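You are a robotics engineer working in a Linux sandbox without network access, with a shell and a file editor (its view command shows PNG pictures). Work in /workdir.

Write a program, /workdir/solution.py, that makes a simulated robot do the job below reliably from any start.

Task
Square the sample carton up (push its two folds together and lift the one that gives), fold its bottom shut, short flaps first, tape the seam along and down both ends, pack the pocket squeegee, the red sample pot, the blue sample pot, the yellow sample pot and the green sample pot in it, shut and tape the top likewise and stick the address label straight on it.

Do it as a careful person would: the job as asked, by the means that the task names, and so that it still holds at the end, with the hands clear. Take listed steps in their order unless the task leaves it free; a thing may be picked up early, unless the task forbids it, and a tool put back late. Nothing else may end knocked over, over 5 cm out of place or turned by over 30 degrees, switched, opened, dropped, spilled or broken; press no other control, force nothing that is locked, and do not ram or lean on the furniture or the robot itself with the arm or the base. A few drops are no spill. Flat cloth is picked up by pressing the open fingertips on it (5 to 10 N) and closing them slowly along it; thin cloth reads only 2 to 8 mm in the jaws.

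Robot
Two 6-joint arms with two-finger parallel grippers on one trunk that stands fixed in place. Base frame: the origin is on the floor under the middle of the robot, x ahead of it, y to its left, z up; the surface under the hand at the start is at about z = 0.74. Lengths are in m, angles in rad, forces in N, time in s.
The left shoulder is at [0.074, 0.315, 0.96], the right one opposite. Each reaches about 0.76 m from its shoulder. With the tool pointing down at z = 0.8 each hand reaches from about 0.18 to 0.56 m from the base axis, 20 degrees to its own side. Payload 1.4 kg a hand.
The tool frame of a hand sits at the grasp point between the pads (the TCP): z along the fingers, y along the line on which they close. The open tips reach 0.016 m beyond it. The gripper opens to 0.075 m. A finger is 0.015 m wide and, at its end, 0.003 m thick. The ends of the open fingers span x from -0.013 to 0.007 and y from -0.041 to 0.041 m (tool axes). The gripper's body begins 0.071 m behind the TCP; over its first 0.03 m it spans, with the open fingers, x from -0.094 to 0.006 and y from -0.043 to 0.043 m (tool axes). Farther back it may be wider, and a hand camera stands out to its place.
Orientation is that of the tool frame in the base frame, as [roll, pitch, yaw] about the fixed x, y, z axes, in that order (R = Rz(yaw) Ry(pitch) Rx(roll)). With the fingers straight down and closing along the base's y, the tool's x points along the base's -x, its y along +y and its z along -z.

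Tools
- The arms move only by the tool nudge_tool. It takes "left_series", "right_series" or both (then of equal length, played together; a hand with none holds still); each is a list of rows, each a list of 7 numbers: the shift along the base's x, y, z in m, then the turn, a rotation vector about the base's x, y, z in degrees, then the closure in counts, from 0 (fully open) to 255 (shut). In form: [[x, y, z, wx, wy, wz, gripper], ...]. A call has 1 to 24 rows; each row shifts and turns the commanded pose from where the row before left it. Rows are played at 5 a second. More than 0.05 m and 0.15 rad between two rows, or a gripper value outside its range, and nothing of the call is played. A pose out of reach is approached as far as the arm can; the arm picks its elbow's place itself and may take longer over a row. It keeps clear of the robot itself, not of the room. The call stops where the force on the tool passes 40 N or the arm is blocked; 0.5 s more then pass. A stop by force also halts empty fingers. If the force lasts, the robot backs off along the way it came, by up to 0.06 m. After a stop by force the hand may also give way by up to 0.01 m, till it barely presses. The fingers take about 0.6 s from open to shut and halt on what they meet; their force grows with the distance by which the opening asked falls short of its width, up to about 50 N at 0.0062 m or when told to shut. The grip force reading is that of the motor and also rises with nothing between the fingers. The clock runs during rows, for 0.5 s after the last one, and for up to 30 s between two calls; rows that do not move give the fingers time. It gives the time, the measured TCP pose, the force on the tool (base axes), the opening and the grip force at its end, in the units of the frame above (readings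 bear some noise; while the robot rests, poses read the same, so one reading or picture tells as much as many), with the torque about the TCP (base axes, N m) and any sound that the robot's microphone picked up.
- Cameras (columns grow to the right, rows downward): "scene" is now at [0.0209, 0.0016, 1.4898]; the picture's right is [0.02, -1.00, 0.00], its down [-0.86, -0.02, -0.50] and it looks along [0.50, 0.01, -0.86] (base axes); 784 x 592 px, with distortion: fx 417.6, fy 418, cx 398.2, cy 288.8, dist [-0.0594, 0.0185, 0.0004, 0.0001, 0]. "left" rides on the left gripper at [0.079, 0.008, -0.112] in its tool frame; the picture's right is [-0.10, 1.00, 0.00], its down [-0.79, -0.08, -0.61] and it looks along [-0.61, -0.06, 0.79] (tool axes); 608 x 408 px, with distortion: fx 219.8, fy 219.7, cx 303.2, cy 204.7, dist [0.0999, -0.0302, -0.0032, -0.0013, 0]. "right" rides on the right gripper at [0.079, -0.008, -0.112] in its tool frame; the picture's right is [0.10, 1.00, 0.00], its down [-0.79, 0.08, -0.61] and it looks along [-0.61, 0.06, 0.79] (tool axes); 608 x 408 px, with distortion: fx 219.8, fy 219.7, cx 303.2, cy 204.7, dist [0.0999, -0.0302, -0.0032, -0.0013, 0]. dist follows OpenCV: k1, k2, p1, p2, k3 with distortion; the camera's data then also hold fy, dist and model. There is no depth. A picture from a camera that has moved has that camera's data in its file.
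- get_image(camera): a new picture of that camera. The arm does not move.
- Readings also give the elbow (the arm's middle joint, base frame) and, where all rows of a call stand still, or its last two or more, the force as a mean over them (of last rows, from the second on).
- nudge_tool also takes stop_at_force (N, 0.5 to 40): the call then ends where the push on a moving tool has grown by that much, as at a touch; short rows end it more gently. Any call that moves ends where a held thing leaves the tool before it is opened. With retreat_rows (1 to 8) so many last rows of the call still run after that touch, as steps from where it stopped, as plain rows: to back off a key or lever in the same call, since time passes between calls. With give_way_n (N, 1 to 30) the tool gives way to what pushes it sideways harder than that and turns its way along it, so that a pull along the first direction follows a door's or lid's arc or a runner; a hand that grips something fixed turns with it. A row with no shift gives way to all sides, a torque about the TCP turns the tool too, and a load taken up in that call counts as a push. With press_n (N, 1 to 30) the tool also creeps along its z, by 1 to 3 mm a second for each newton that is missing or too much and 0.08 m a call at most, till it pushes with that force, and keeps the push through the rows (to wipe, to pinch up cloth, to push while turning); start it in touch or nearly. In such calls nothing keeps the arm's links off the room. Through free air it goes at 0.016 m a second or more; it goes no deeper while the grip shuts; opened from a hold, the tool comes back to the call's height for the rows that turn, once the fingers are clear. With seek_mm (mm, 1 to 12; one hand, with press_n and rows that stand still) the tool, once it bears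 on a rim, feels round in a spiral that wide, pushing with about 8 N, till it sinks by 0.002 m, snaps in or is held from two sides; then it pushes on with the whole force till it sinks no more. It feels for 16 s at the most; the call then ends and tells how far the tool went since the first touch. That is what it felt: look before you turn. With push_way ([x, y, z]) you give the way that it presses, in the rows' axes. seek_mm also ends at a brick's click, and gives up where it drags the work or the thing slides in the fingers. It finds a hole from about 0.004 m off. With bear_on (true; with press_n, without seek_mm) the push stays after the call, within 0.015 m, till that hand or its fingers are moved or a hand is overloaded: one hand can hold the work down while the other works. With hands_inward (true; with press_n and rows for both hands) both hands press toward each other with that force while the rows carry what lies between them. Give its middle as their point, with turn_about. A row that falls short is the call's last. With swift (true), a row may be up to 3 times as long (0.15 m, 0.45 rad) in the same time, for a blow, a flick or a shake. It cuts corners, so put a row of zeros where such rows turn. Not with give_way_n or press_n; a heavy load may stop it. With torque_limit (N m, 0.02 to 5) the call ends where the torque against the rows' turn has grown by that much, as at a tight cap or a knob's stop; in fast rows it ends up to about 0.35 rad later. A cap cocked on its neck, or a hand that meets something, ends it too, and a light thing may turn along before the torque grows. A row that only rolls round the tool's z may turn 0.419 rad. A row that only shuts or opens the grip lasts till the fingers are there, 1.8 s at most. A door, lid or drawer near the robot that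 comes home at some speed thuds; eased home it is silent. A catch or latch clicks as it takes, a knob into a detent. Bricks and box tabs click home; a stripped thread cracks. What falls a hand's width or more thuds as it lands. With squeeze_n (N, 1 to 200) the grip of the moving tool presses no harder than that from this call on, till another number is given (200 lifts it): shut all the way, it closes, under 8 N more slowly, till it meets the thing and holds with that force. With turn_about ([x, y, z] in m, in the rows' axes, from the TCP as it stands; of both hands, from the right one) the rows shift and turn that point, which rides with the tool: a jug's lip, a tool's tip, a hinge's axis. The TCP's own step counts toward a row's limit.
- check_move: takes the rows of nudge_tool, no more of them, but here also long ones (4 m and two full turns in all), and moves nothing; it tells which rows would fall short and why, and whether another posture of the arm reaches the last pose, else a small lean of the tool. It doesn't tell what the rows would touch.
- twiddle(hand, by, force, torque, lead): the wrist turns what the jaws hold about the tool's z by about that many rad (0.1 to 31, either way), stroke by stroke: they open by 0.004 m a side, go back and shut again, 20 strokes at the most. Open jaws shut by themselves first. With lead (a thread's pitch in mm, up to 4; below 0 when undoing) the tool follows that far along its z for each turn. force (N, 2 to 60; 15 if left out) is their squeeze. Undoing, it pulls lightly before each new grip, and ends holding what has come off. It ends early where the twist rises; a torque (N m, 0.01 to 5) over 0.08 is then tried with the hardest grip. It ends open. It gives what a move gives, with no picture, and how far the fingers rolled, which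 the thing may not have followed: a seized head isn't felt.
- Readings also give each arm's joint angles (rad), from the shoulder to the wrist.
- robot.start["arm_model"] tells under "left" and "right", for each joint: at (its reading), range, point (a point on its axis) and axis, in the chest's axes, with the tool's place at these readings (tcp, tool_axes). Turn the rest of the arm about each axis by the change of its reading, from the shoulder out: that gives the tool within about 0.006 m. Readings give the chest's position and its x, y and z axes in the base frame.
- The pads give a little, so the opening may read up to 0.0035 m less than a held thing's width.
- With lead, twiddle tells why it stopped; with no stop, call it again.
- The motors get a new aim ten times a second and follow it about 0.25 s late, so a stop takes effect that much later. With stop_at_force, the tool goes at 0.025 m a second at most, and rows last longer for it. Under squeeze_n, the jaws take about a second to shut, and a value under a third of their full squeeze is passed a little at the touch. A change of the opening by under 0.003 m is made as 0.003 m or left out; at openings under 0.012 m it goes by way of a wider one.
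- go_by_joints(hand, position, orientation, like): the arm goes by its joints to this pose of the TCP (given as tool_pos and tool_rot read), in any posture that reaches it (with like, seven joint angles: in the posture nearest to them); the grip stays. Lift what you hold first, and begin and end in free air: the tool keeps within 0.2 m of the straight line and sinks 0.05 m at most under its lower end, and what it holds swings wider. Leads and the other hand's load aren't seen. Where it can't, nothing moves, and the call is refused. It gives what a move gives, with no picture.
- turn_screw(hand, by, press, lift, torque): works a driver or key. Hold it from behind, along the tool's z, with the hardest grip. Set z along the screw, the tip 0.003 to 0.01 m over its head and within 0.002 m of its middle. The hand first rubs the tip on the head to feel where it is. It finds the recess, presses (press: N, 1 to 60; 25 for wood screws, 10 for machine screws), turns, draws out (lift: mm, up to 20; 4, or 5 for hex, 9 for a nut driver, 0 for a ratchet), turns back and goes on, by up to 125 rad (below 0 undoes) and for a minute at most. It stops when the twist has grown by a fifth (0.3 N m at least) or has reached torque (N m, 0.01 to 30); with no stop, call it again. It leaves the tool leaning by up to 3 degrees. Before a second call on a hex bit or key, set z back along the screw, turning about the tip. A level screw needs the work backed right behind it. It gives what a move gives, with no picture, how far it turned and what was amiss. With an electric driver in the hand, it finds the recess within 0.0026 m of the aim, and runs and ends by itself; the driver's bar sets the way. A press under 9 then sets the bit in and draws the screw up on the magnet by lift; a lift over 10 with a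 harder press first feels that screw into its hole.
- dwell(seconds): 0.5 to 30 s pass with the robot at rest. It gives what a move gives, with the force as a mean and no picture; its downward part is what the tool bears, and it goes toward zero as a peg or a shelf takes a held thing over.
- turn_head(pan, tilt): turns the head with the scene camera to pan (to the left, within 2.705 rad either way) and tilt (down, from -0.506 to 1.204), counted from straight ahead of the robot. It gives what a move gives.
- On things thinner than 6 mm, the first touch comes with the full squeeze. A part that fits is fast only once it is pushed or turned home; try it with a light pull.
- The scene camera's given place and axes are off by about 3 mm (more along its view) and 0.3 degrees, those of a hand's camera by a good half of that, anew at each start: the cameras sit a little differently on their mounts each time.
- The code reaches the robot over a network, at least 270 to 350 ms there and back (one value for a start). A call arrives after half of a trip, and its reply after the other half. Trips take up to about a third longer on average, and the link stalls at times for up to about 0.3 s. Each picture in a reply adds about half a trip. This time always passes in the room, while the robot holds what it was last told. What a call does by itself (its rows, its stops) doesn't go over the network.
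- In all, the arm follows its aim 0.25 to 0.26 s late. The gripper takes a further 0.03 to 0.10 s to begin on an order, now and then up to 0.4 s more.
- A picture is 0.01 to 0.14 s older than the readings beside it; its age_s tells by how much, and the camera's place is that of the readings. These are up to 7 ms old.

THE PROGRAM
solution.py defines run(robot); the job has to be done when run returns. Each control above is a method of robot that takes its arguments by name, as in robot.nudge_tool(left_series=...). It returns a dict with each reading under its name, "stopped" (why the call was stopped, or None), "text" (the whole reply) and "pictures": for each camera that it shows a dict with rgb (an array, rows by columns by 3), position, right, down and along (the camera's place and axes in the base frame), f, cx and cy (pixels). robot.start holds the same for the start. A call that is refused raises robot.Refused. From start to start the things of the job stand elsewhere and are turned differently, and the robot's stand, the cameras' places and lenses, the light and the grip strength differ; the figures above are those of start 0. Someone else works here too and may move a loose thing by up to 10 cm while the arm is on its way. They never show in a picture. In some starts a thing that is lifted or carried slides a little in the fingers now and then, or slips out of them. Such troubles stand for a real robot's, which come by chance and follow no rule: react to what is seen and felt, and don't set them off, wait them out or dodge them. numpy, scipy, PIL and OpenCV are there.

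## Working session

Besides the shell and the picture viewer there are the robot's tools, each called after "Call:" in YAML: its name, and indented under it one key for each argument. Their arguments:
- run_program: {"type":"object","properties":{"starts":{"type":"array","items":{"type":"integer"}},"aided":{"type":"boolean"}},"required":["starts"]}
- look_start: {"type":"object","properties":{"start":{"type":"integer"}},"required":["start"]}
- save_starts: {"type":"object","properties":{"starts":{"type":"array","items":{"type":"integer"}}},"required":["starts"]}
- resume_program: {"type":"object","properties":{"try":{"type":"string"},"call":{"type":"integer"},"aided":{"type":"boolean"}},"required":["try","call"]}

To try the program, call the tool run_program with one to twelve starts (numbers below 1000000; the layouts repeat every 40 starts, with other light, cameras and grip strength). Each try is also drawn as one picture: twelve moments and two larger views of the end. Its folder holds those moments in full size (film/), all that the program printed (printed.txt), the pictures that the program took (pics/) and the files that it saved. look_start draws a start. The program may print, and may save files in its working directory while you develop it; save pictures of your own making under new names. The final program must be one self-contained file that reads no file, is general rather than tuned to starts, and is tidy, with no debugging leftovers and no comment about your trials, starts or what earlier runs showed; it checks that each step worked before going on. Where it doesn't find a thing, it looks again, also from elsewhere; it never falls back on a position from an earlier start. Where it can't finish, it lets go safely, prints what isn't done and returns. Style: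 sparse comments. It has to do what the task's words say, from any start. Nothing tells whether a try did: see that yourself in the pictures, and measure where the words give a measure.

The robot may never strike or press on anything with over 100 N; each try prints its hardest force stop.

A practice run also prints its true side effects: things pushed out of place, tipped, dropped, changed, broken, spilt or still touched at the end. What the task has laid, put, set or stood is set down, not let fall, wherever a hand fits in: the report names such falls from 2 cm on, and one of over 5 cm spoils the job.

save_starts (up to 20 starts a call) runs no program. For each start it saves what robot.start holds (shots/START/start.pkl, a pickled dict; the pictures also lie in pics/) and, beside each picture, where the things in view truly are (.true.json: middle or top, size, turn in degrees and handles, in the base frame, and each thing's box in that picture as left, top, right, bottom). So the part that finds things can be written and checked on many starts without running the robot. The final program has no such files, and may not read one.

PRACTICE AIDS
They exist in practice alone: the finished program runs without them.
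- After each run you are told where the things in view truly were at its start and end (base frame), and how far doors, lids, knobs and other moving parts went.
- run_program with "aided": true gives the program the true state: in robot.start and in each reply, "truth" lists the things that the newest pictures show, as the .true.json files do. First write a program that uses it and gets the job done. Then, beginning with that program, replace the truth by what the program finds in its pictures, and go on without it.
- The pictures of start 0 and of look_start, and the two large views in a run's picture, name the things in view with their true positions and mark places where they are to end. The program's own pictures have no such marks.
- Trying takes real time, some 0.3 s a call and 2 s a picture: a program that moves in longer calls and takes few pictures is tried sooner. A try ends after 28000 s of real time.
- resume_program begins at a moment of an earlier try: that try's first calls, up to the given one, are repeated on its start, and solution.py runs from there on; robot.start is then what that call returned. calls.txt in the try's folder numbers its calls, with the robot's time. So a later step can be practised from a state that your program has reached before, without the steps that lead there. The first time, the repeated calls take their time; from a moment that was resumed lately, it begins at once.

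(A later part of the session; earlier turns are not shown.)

```bash
cd /workdir/dev; sed -n 1,300p job.py
```

```text
SHAPES = {'tray': RIM, 'feeder': FEEDER, 'gun': GUN, 'squeegee': SQUEEGEE, **dict.fromkeys(POTS, POT)}
TAPING = vec(0.43, -0.085, -54)
SEEN = 0.6


class Bench:
    """Finds the things and gets the hands and the carton to where a step needs them."""

    def __init__(self, robot):
        self.body = Body(robot)
        self.room = Room(self.body)
        self.things = self.room.things
        self.pan, self.gun_home, self.packed = None, None, {}

    @property
    def carton(self):
        return self.things['carton'][1]

    @property
    def roll(self):
        return self.things['carton'][0].roll

    def expect(self, spot=None, roll=None, walls=None, short=None, long=None):
        x = self.carton.copy()
        for part, value in ((np.s_[:3], spot), (3, walls), ([5, 7], short), ([4, 6], long)):
            if value is not None:
                x[part] = value
        self.things['carton'] = Carton(self.roll if roll is None else roll), x

    def rim(self, x):
        return axes_of(x, MIDDLE[self.roll] + 0.047)

    def top(self, x):
        return axes_of(x, MIDDLE[self.roll] + 0.053)

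    def look(self, pan=-0.1):
        if self.pan != pan:
            self.body.call('turn_head', pan=pan, tilt=1.0)
            self.pan = pan
        return self.body.look()

    def park(self, *hands):
        goals = {h: PARK[h] for h in hands or SIDE if np.linalg.norm(self.body.aim(h)[0] - PARK[h][0]) > 0.02}
        if goals:
            self.room.travel(**goals)

    def views(self, h):
        """Pictures of one side of the table, from the head and then from that side's hand."""
        self.park(h)
        for pan in (0.4, 0.1, 0.7):
            yield self.look(pan * SIDE[h])
        for turn in (0, -30, 30):
            R = rot(Z, turn * SIDE[h] + 15 * (h == 'left') - 15)
            self.room.travel(**{h: (vec(0.06, 0.3 * SIDE[h], 1.0) + 0.27 * R[:, 0], R @ rot(Y, -5) @ DOWN)})
            yield self.body.look(h)

    def spot(self, view, name):
        pots = [self.things[colour][1] for colour in POTS if colour in self.things]
        if name in POTS:
            return find_pot(view, name, self.on_carton)
        if name == 'squeegee':
            return find_squeegee(view, pots, self.on_carton)
        if name == 'tray':
            return find_tray(view, self.things['squeegee'][1], pots) if 'squeegee' in self.things else None
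        return {'feeder': find_label, 'gun': find_gun}[name](view)

    def on_carton(self, point):
        return bool((abs((point - self.carton[:2]) @ rot(Z, self.carton[2])[:2, :2]) < (HALF_L, HALF_W)).all())

    def search(self, h, *names):
        missing = list(names)
        for view in self.views(h):
            for name in list(missing):
                x = self.spot(view, name)
                if x is not None:
                    self.things[name] = SHAPES[name], x
                    missing.remove(name)
            if not missing:
                return
        raise Trouble('not found: ' + ', '.join(missing))

    def calibrate(self):
        """Learns how the arms and cameras truly stand. Gives a new picture, if the carton lay still meanwhile."""
        body = self.body
        swing(body, **PARK)
        views = [self.look(pan) for pan in (0.4, -0.55, -0.1)]
        view, (flat, share) = max(((view, find_flat(view)) for view in views[::-1]), key=lambda seen: min(seen[1][1], 0.8))
        if share < 0.5:
            raise Trouble('the flat carton was not found')
        survey, good = Survey(body, view, flat), dict.fromkeys(SIDE, 0)
        for other in views:
            if other is not view:
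                survey.add(other)
        for h in SIDE:
            for pose in survey_poses(body, h, flat, 6, 0):
                swing(body, **{h: pose})
                good[h] += survey.add(body.look(h))
            swing(body, **{h: PARK[h]})
        flat = survey.finish()
        self.things['carton'] = Carton(0), flat_carton(flat)
        view = self.look()
        return view if min(good.values()) > 2 and np.abs((find_flat(view)[0] - flat) * vec(1, 1, 0.15)).max() < 0.004 else None

    def take_stock(self):
        view = self.calibrate() or self.calibrate() or self.calibrate()
        if view is None:
            raise Trouble('the hands could not be checked against the carton')
        self.room.edge = find_table_edge(view)
        for pan in (-0.1, 0.2, -0.4):
            poster = find_poster(view if pan == self.pan else self.look(pan))
            if poster is not None:
                self.room.add_poster(poster)
                break
        self.search('left', *POTS, 'squeegee', 'tray')
        self.search('right', 'feeder', 'gun')
        self.gun_home = self.things['gun'][1]

    def locate(self, view, walls=0.0, short=0.0, long=0.0):
        """The carton in a picture, with its angles free by so much, and how well it fits."""
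        shape, x = self.things['carton']
        if x[3] < 3 and not walls:
            flat, share = find_flat(view)
            return flat_carton(flat), share + 0.1
        others, angles = self.room.solids(['carton']), vec(walls, long, short, long, short)
        near = fit(view, shape, x, (0.025, 0.025, 10, *angles), others, 2400 if any(angles) else 1200)
        far = fit(view, shape, x, (0.12, 0.12, 35, *angles), others, 7200)
        if max(near[1], far[1]) < SEEN and any(angles):
            guesses = [np.r_[x[:3], np.where(angles > 0, a, x[3:])] for a in (10, 35, 60, 85)]
            far = max((fit(view, shape, y, (0.1, 0.1, 20, *angles), others, 4800) for y in guesses), key=lambda seen: seen[1])
        if far[1] > near[1]:
            far = fit(view, shape, far[0], (0.012, 0.012, 5, *angles / 2), others)
        x, share = far if far[1] > near[1] + 0.03 else near
        if walls and x[3] > 45:
            x = fit(view, MOUTH, x, (0, 0, 0, *angles), others, 200)[0]
        return x, share

    def see_carton(self, **free):
        for pan in (-0.1, 0.15, -0.35):
            x, share = self.locate(self.look(pan), **free)
            if share > SEEN:
                self.things['carton'] = self.things['carton'][0], x
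                return x
        raise Trouble('the carton is not as it should be')

    def in_place(self):
        x, share = self.locate(self.look())
        return share < SEEN or (np.linalg.norm(x[:2] - self.carton[:2]) < 0.012 and abs(x[2] - self.carton[2]) < 5)

    def ways_up(self, station, height, skip=()):
        return {h: way_up(self.room.judge(h, skip, self.body.opening(h), self.room.held[h]), pose, height) for h, pose in station.items()}

    def descend(self, ways):
        self.body.move(**{h: way[-2::-1] for h, way in ways.items()}, step=0.025)
        self.body.settle(*ways)

    def rise(self, height, *hands, skip=()):
        self.body.relax(*hands)
        self.body.move(**{h: way[1:] for h, way in self.ways_up({h: self.body.aim(h) for h in hands}, height, skip).items()}, step=0.03)

    def begin(self, station, height, need=None, usual=None):
        """Brings the hands down to their first station at the carton, which is first put where the step has room."""
        for _ in range(4):
            if need:
                self.arrange(need, usual)
            ways = self.ways_up(station(self.carton), height)
            self.room.travel(**{h: way[-1] for h, way in ways.items()})
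            if self.in_place():
                self.descend(ways)
                return self.carton
            self.park(*ways)
            self.see_carton()
        raise Trouble('the carton does not stay in its place')

    def finish(self, height, **free):
        self.rise(height, *SIDE)
        self.park()
        return self.see_carton(**free)

    def standing_room(self, roll, x):
        gap = Blocks(self.room.blocks(['carton'])).clearance(outline(roll, x))
        return min(gap - 0.008, 0.5 * (x[0] - self.room.edge - (0.095 if roll % 180 else 0.055)))

    def clamp_pitch(self, roll, *spots):
        """The room that both hands have on the carton at these spots, and their best pitch."""
        best = -1.0, 0
        for pitch in (45, 30, 58, 15):
            best = max(best, (self.room.spare([clamp(x, MIDDLE[roll], pitch, 0, 0.015) for x in spots]), pitch))
            if best[0] > 0.012:
                break
        return best

    def arrange(self, need, usual):
        def worth(spot):
            x = np.r_[spot, self.carton[3:]]
            room = min(self.standing_room(self.roll, x), 0.012)
            if room > -0.01:
                room = min(room, need(x), self.clamp_pitch(self.roll, x)[0] if x[3] > 45 else 1.0)
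            return room - 0.0007 * (((spot - usual) / vec(0.08, 0.08, 12)) ** 2).sum() - 0.1 * (room < -0.01)
        if worth(self.carton[:3]) > 0.009:
            return
        best = best_spot(worth, usual)
        for slack in (0.003, 0.006):
            if worth(self.carton[:3]) > worth(best) - slack:
                return
            (self.carry if self.carton[3] > 45 else self.slide)(best)

    def slide(self, spot):
        body = self.body
        body.jaws(left=0, right=0, rows=1)
        x = self.begin(lambda x: dragging(x, 0, 0.015), 0.08)[:3]
        body.move(**dragging(x, 3.5), step=0.008)
        count = int(max(np.linalg.norm(spot[:2] - x[:2]) / 0.02, abs(spot[2] - x[2]) / 8)) + 1
        way = [dragging(x + (spot - x) * min(1.0, k / count), 3.5) for k in range(1, count + 4)]
        body.follow(way, limit=5, yielding=SIDE, step=0.012)
        body.let_up(*SIDE)
        self.expect(spot)
        self.finish(0.07)

    def take(self, pitch, need=None, usual=None):
        self.body.jaws(left=0, right=0, rows=1)
        height = MIDDLE[self.roll]
        x = self.begin(lambda x: clamp(x, height, pitch(x), 0, 0.02), 0.08, need, usual)
        self.body.through([clamp(x, height, pitch(x)), clamp(x, height, pitch(x), self.clamp_force())], step=0.008, rest=2)
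        return x, pitch(x)

    def clamp_force(self):
        return 10 if self.packed else 6

    def put(self, spot, roll, pitch):
        height = MIDDLE[roll]
        self.body.through([clamp(spot, height - 0.002, pitch, self.clamp_force()), clamp(spot, height, pitch), clamp(spot, height, pitch, 0, 0.025)], step=0.008)
        self.expect(spot, roll)
        self.finish(0.08)

    def carry(self, spot):
        x, pitch = self.take(lambda x: self.clamp_pitch(self.roll, x, spot)[1])
        height, force = MIDDLE[self.roll] + 0.02, self.clamp_force()
        self.body.through([clamp(x, height, pitch, force)] + [clamp(y, height, pitch, force) for y in np.linspace(x[:3], spot, 5)[1:]], step=0.012, turn=0.05)
        self.put(spot, self.roll, pitch)

    def roll_over(self):
        """Turns the carton a quarter turn forward between both hands."""
        roll, below, ahead = self.roll, MIDDLE[self.roll], FORWARD[self.roll]

        def station(x, spot, first, share, force=0.0):
            a = np.radians(88 * share)
            height = below * np.cos(a) + ahead * np.sin(a) + np.interp(share, (0, 0.7, 1), (0.02, 0.016, 0.006))
            return clamp(x[:3] + min(1.0, 2 * share) * (spot - x[:3]), height, first - 88 * share, force)

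        def first_pitch(x):
            return max((66, 58, 73), key=lambda p: min(0.01, self.room.spare([clamp(x, below, p, 0, 0.015)])))

        def worth(spot):
            load = held_by(clamp(x, below, first)['left'], outline(roll, x))
            room = min(self.room.spare([station(x, spot, first, share) for share in (0.25, 0.5, 0.75)], loads=(load, NOTHING)),
                       self.room.spare([clamp(spot, ahead, first - 88, 0, 0.015)]), self.standing_room(roll + 90, np.r_[spot, x[3:]]),
                       self.clamp_pitch(roll + 90, spot)[0])
            return min(room, 0.012) - 0.0007 * (((spot - usual) / vec(0.05, 0.05, 8)) ** 2).sum()
        usual = vec(0.41, -0.06, -90)
        x, first = self.take(first_pitch, lambda x: self.room.spare([clamp(x, below, 66, 0, 0.015)]), usual)
        spot = best_spot(worth, usual)
        self.body.through([station(x, spot, first, share, 6) for share in np.linspace(0, 1, 13)], step=0.02, turn=0.08)
        if roll == 90:
            self.expect(short=0, long=0)
        self.put(spot, roll + 90, first - 88)


def best_spot(worth, usual):
    best = vec(*usual)
    if worth(best) < 0.011:
        best = max((best + (x, y, turn) for x in (-0.09, -0.045, 0, 0.045) for y in (-0.08, -0.03, 0.02, 0.07) for turn in (-14, 0, 14)), key=worth)
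    return climb(worth, best, (0.025, 0.025, 8), 90, 0.011)


def flat_carton(x):
    return vec(*x[:2] + 0.075 * _rz(x[2])[:2, 0], np.degrees(x[2]), 2, 0, 0, 0, 0)


class Folder(Bench):
    """Squares the carton, folds its flaps and tapes them."""

    def squaring_room(self, x):
        square = np.r_[tube(x, 0, 0, 0)[:2], x[2], 90, x[4:]]
        return min(self.room.spare([{'right': scooping(x, 0.275, 0, 0.03)}], (0, 0.03)), self.room.spare([{'right': squeezing(x, 0.37)}], (0, 0.075)),
                   self.room.spare([{'left': backstop(x, 48, 0, 0.01), 'right': shearing(x, a, 5, 0.01)} for a in (15, 115)]),
                   self.clamp_pitch(0, square)[0])

    def expect_walls(self, angle):
        self.expect((*tube(self.carton, 0.075 * np.cos(np.radians(angle)), 0, 0)[:2], self.carton[2]), walls=angle)

    def open_tube(self):
        """Lifts the right fold and pushes it toward the left one until the walls part."""
        body = self.body

        def station(x):
            body.jaws(left=0, right=0.03, rows=1)
            return {'left': backstop(x, 30, 0.018, 0.008), 'right': scooping(x, 0.275, 0.018, 0.03)}
        x = self.begin(station, 0.08, self.squaring_room, (0.38, -0.12, -95))
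```

```bash
cd /workdir/dev; sed -n 300,580p job.py
```

```text
        x = self.begin(station, 0.08, self.squaring_room, (0.38, -0.12, -95))
        body.through([{'left': backstop(x, 30, gap=gap), 'right': scooping(x, along, -0.004, 0.03)} for gap, along in ((0.005, 0.27), (0, 0.24))], step=0.006)
        body.move(right=scooping(x, 0.235, 0.03, 0.03), step=0.01)
        body.grip['right'] = 0.0
        body.move(right=[scooping(x, 0.225, 0.04, 0.075), squeezing(x, 0.37)], step=0.006)
        for length in np.arange(0.355, 0.29, -0.01):
            if not body.move(right=squeezing(x, length), step=0.006, rest=2) or np.linalg.norm(body.pose('right')[0] - body.pose('left')[0]) < 0.277:
                break
        _, u, _ = axes_of(x)
        body.move(right=[shifted(body.pose('right'), d) for d in (0.03 * u - 0.02 * Z, 0.085 * u - 0.03 * Z, 0.1 * u)], step=0.012)
        body.move(left=backstop(x, 30, 0.005, 0.008), step=0.01)
        self.expect(walls=14)
        self.finish(0.08, walls=12)

    def raise_walls(self):
        """Pushes the right fold up and over toward the left one."""
        body = self.body
        body.jaws(left=0, right=0, rows=1)
        x = self.begin(lambda x: {'left': backstop(x, 48, 0.018, 0.008), 'right': shearing(x, x[3], 0, 0.02)}, 0.08)
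        body.move(left=[backstop(x, 48, 0.004, -0.002), backstop(x, 48, gap=-0.002)], right=shearing(x, x[3]), step=0.006)
        first = max(x[3] + 3, 35)
        body.move(right=[shearing(x, a, np.interp(a, (10, 35), (6, 4))) for a in (x[3], *np.linspace(x[3] + 3, first, 6))], step=0.008)
        body.follow([{'right': shearing(x, a, 4)} for a in (*np.arange(first + 8, 110, 9), 114, 114)], limit=9, step=0.01)
        body.wait(30)
        body.relax('right')
        body.move(right=[shearing(x, a, 2 * (a > 95)) for a in range(107, 56, -7)] + [shearing(x, 58, 0, 0.02)], step=0.012)
        body.move(left=backstop(x, 48, 0.005, 0.012), step=0.01)
        self.expect_walls(62)
        self.finish(0.08, walls=16)

    def rock(self, angle, seconds):
        """Leads the upper wall over, so that the creases are bent to that angle for a while."""
        body, braced = self.body, self.carton[3] < 78

        def station(x):
            return {'right': on_tube(x, x[3], height=0.015), **({'left': backstop(x, 48, 0.018, 0.008)} if braced else {})}

        def lead(angles):
            body.follow([{'right': on_tube(x, a, np.interp(a, (90, 135), (12, 9)), 0.08 * (a - x[3]))} for a in angles], limit=6, yielding=['right'], step=0.01)
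        body.jaws(left=0, right=0, rows=1)
        x = self.begin(station, 0.05)
        if braced:
            body.move(left=[backstop(x, 48, 0.004, -0.002), backstop(x, 48, gap=-0.002)], step=0.006)
        body.move(right=[on_tube(x, x[3], force) for force in (0, 12)], step=0.008)
        if braced:
            lead(np.arange(x[3] + 5, 101, 6))
            body.move(left=[backstop(x, 48, 0.004, 0.02), backstop(x, 60, 0.06, 0.07)], step=0.015)
            self.park('left')
        first = 98 if braced else x[3]
        lead([*np.linspace(first, angle, int(abs(angle - first) / 7) + 2)[1:], angle])
        self.look()
        body.wait(seconds)
        body.relax('right')
        body.move(right=[on_tube(x, a, 8 * (1 - share), 0.08 * (angle - x[3]) * (1 - share)) for a, share in zip(np.linspace(angle, 91, 6), np.linspace(0, 1, 6))], step=0.01)
        self.expect_walls(88)
        return self.finish(0.06, walls=16)[3]

    def square_up(self):
        seconds, back = 20, 90
        for _ in range(10):
            angle = self.carton[3]
            if abs(angle - 90) < 1.6:
                return
            if angle < 5:
                self.expect(walls=2)
                self.open_tube()
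            elif angle < 50:
                self.raise_walls()
            elif angle < 90:
                self.rock(137, seconds)
                seconds, back = 30, 90
            else:
                back -= 1.2 * (angle - 90)
                self.rock(back, 0.5)
        raise Trouble('the carton does not stay square')

    def fold_short(self):
        body, deepest = self.body, {'left': 135, 'right': 118 if self.packed else 135}

        def station(x, share, first=-25, pushing=1.0):
            angles = {h: first + share * (deepest[h] - first) for h in SIDE}
            return {h: on_short_flap(h, self.rim(x), a, pushing * np.interp(a, (-5, 0, 30, 140), (0, 0.08, 0.2, 0.42))) for h, a in angles.items()}
        for _ in range(3):
            first = self.carton[[5, 7]].min() - 25
            body.jaws(left=0, right=0, rows=1)
            x = self.begin(lambda x: station(x, 0, first, 0), 0.06, lambda x: self.room.spare([station(x, share) for share in (0, 0.4, 1)]), (0.41, -0.06, -88))
            body.through([station(x, share, first) for share in np.linspace(0.07, 1, 14)], step=0.012)
            self.look()
            body.wait(30)
            body.through([station(x, share, 55, max(0.0, 1.6 * share - 0.6)) for share in np.linspace(1, 0, 8)], step=0.015)
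            self.expect(short=85)
            if self.finish(0.06, short=20)[[5, 7]].min() > 55:
                return self.expect(short=88)
        raise Trouble('the short flaps do not stay down')

    def taping_room(self, x):
        top, rim, wall, r = self.top(x), self.rim(x), HALF_L + 0.002 + ROLLER_RADIUS, ROLLER_RADIUS
        u = top[1]
        gun = held_by((GRIP_AT, GRIP), GUN_BEADS)
        early = [{'left': on_seam(top, 18), 'right': rolling(top, *w)} for w in ((wall + 0.015, -0.055, 5), (wall, 0.018, 8), (0.025, r, 15, -8 * Z))]
        late = [{'left': on_corner(top, 12), 'right': rolling(top, *w)} for w in ((-0.095, r, 39, -6 * Z), (-wall, -0.058, 47, 4 * u), (-wall - 0.02, -0.05, 32))]
        return min(self.room.spare(early, (0.036, 0.024), (NOTHING, gun)), self.room.spare(late, (0, 0.024), (NOTHING, gun)),
                   self.room.spare([{'left': on_long_flap('left', rim, -22), 'right': on_flap_root(rim, 12)},
                                    {'left': on_long_flap('left', rim, 88, 15), 'right': on_long_flap('right', rim, -22)}]))

    def fold_long(self):
        """Folds one long flap after the other, while the other hand holds down what has been folded before."""
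        body, angles = self.body, (-8, 0, 6, 13, 21, 29, 37, 46, 55, 64, 73, 81, 88)

        def force(angle):
            return np.interp(angle, (-5, 0, 20, 90), (0, 2.5, 5.5, 9))

        def station(x):
            return {'left': on_long_flap('left', self.rim(x), x[6] - 22), 'right': on_flap_root(self.rim(x), height=0.02)}
        for _ in range(3):
            body.jaws(left=0, right=0, rows=1)
            x = self.begin(station, 0.07, self.taping_room, TAPING)
            rim = self.rim(x)
            body.follow([{'right': on_flap_root(rim, down)} for down in (2, 7, 12)], limit=4, yielding=['right'], step=0.008)
            body.follow([{'left': on_long_flap('left', rim, a, force(a)), 'right': on_flap_root(rim, 12, 0.7 * force(a) * np.cos(np.radians(a)))}
                         for a in angles if a > x[6] - 12], limit=7, yielding=['right'], step=0.012)
            body.follow([{'left': on_long_flap('left', rim, 88, 15)}] * 2, limit=4, yielding=['left'], step=0.012)
            body.let_up('right')
            self.expect(long=(x[4], 88))
            self.rise(0.04, 'right')
            ways = self.ways_up({'right': on_long_flap('right', rim, x[4] - 22)}, 0.04)
            self.room.travel(right=ways['right'][-1])
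            self.descend(ways)
            body.follow([{'right': on_long_flap('right', rim, a, force(a))} for a in angles if a > x[4] - 12], limit=7, step=0.012)
            self.look()
            body.wait(30)
            body.relax(*SIDE)
            body.through([{h: on_long_flap(h, rim, a, max(0, a - 55) / 5) for h in SIDE} for a in (88, 78, 68, 58, 48, 32)], step=0.012)
            self.expect(long=52)
            if self.finish(0.06, long=16)[[4, 6]].min() > 40:
                return
        raise Trouble('the long flaps do not stay down')

    def hover(self, h, name, grasp, opening):
        """Lowers an open hand round a thing after a close look at it."""
        for _ in range(4):
            shape, x = self.things[name]
            pose = grasp(x)
            self.body.jaws(**{h: opening}, rows=1)
            ways = self.ways_up({h: pose}, 0.085, [name])
            self.room.travel(**{h: ways[h][-1]})
            view = self.body.look(h)
            seen, share = fit(view, shape, x, (0.014, 0.014, 0 if name in POTS else 6), self.room.solids([name]))
            if share > 0.55:
                self.things[name] = shape, seen
                turn, o = rot(Z, seen[2] - x[2]), standing_at(x)[0]
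                way = [(standing_at(seen)[0] + turn @ (p - o), turn @ R) for p, R in ways[h]]
                self.descend({h: way[1:]})
                self.descend({h: way[:2]})
                return way[0]
            self.search(h, name)
        raise Trouble(f'the {name} is not where it was seen')

    def lift_gun(self, grasp):
        body = self.body
        for _ in range(3):
            pose = self.hover('right', 'gun', grasp, 0.06)
            body.jaws(right=0, rows=5)
            if 0.017 < body.width('right') < 0.03:
                x = self.things.pop('gun')[1]
                o, G = standing_at(x)
                self.room.held['right'] = held_by(pose, carried(GUN_BEADS, o + GUN_HEIGHT * Z, G))
                body.load['right'] = 3.7, (o + G @ vec(0.015, 0, GUN_HEIGHT) - pose[0]) @ pose[1]
                return x
            body.jaws(right=0.06)
            self.rise(0.09, 'right')
            self.search('right', 'gun')
        raise Trouble('the tape gun could not be gripped')

    def lay_gun(self, x, pose):
        body = self.body
        body.move(right=shifted(pose, 0.012 * Z), step=0.02)
        body.settle('right')
        body.move(right=pose, step=0.008)
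        body.load['right'], self.room.held['right'], self.things['gun'] = (0.0, np.zeros(3)), NOTHING, (GUN, x)
        body.move(right=pose)
        body.jaws(right=0.06)
        self.rise(0.09, 'right', skip=['gun'])

    @staticmethod
    def turned_gun(x, yaw):
        return vec(*x[:2] + ((rot(Z, x[2]) - rot(Z, yaw)) @ HUB)[:2], yaw)

    def wrist_turn(self, x):
        """How far the gun must be turned for the hand to take it with the camera toward its nose."""
        return next((turn for turn in range(0, 60, 2) if self.body.margin('right', on_handle(self.turned_gun(x, x[2] + turn))) > 0.09), 0)

    def turn_gun(self, yaw):
        grip = rot(Y, -5) @ DOWN
        x = self.lift_gun(lambda x: on_handle(x, grip=grip))
        way = [self.turned_gun(x, a) for a in np.linspace(x[2], yaw, 5)]
        self.body.move(right=[shifted(on_handle(y, grip=grip), 0.015 * Z) for y in way], step=0.015, turn=0.06)
        self.lay_gun(way[-1], on_handle(way[-1], grip=grip))

    def take_gun(self):
        x = self.things['gun'][1]
        if self.wrist_turn(x) > 8:
            self.turn_gun(x[2] + self.wrist_turn(x))
        self.lift_gun(lambda x: on_handle(x, self.wrist_turn(x)))
        self.room.held['right'] = held_by((GRIP_AT, GRIP), GUN_BEADS)
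        self.rise(0.12, 'right')

    def return_gun(self):
        x = self.turned_gun(self.gun_home, self.gun_home[2] + self.wrist_turn(self.gun_home))
        ways = self.ways_up({'right': shifted(on_handle(x), 0.012 * Z)}, 0.11)
        self.room.travel(right=ways['right'][-1])
        self.body.move(right=ways['right'][:0:-1], step=0.025)
        self.lay_gun(x, on_handle(x))

    def lay_tape(self, top):
        body, u, r = self.body, top[1], ROLLER_RADIUS
        wall = HALF_L + 0.002 + r

        def fly(*way):
            body.relax('right')
            body.move(right=[rolling(top, *w) for w in way], step=0.01, turn=0.05)
            body.settle('right')

        def roll(*way):
            body.heard = ''
            body.follow([{'right': rolling(top, *w)} for w in way], limit=6, yielding=['right'], step=0.008, turn=0.05)
            return 'rip' in body.heard

        def along(*places):
            return [(s, r, np.interp(s, (-0.1, -0.02, 0.025, 0.1), (40, 20, 15, 12)), -np.interp(s, (-0.1, -0.06), (6, 8)) * Z) for s in places]
        self.room.travel(right=rolling(top, wall + 0.02, 0.05, 5))
        for force in (6, 8, 10):
            fly((wall + 0.012, -0.056, 5))
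            if roll((wall, -0.056, 5, -2 * u), *[(wall, z, 5, -force * u) for z in (-0.056, -0.045, -0.033, -0.021, -0.011)]):
                break
            fly((wall + 0.012, -0.011, 5))
        fly((wall + 0.003, -0.007, 5), (wall + 0.002, 0.018, 8), (HALF_L - 0.01, 0.018, 12))
        roll((HALF_L - 0.011, r, 12, -3 * Z), *along(0.095, 0.078, 0.06, 0.042, 0.025))
        body.let_up('left')
        body.move(left=on_seam(top, 0, 0.025), step=0.015)
        body.jaws(left=0, rows=1)
        body.move(left=[on_corner(top, 0, 0.03), on_corner(top, 0, 0.012)], step=0.02)
        body.settle('left')
        body.follow([{'left': on_corner(top, force)} for force in (3, 8, 12, 12)], yielding=['left'], step=0.012)
        roll(*along(0.02, 0, -0.02, -0.04, -0.06, -0.08, -0.095))
        fly((-0.098, r + 0.002, 41), (-0.105, r + 0.008, 42), (-wall - 0.008, r + 0.002, 45))
        fly((-wall - 0.006, -0.012, 47))
        roll((-wall, -0.012, 47, 2 * u), *[(-wall, z, 47, 4 * u) for z in (-0.012, -0.024, -0.036, -0.048, -0.058)])
        roll(*[(-wall, -0.058, lean, 4 * u) for lean in (42, 37, 32)])
        body.relax('right')
        body.move(right=[rolling(top, *w) for w in ((-wall - 0.002, -0.058, 32), (-wall - 0.02, -0.05, 30), (-wall - 0.02, 0, 22), (-wall - 0.015, 0.06, 15))], step=0.008, turn=0.05)
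        body.move(right=rolling(top, 0.15, 0.07, 10))

    def tape(self):
        body = self.body
        for _ in range(2):
            self.arrange(self.taping_room, TAPING)
            self.take_gun()
            self.see_carton()
            body.jaws(left=0.07, rows=1)
            top = self.top(self.begin(lambda x: {'left': on_seam(self.top(x), 0, 0.055)}, 0.04))
            body.follow([{'left': on_seam(top, force, z)} for force, z in ((2, 0.032), (5, 0.022), (9, 0.012), (14, 0.002))], step=0.012)
            body.jaws(left=0.036)
            body.follow([{'left': on_seam(top, 18)}] * 2, yielding=['left'], step=0.012)
            self.expect(long=90)
            self.lay_tape(self.top(self.see_carton()))
            body.let_up('left')
            self.rise(0.07, 'left')
            self.return_gun()
            self.expect(long=80)
            self.park()
            if self.see_carton(long=25)[[4, 6]].min() > 80:
                self.expect(short=90, long=90)
                return
        raise Trouble('the tape does not hold the flaps')
```

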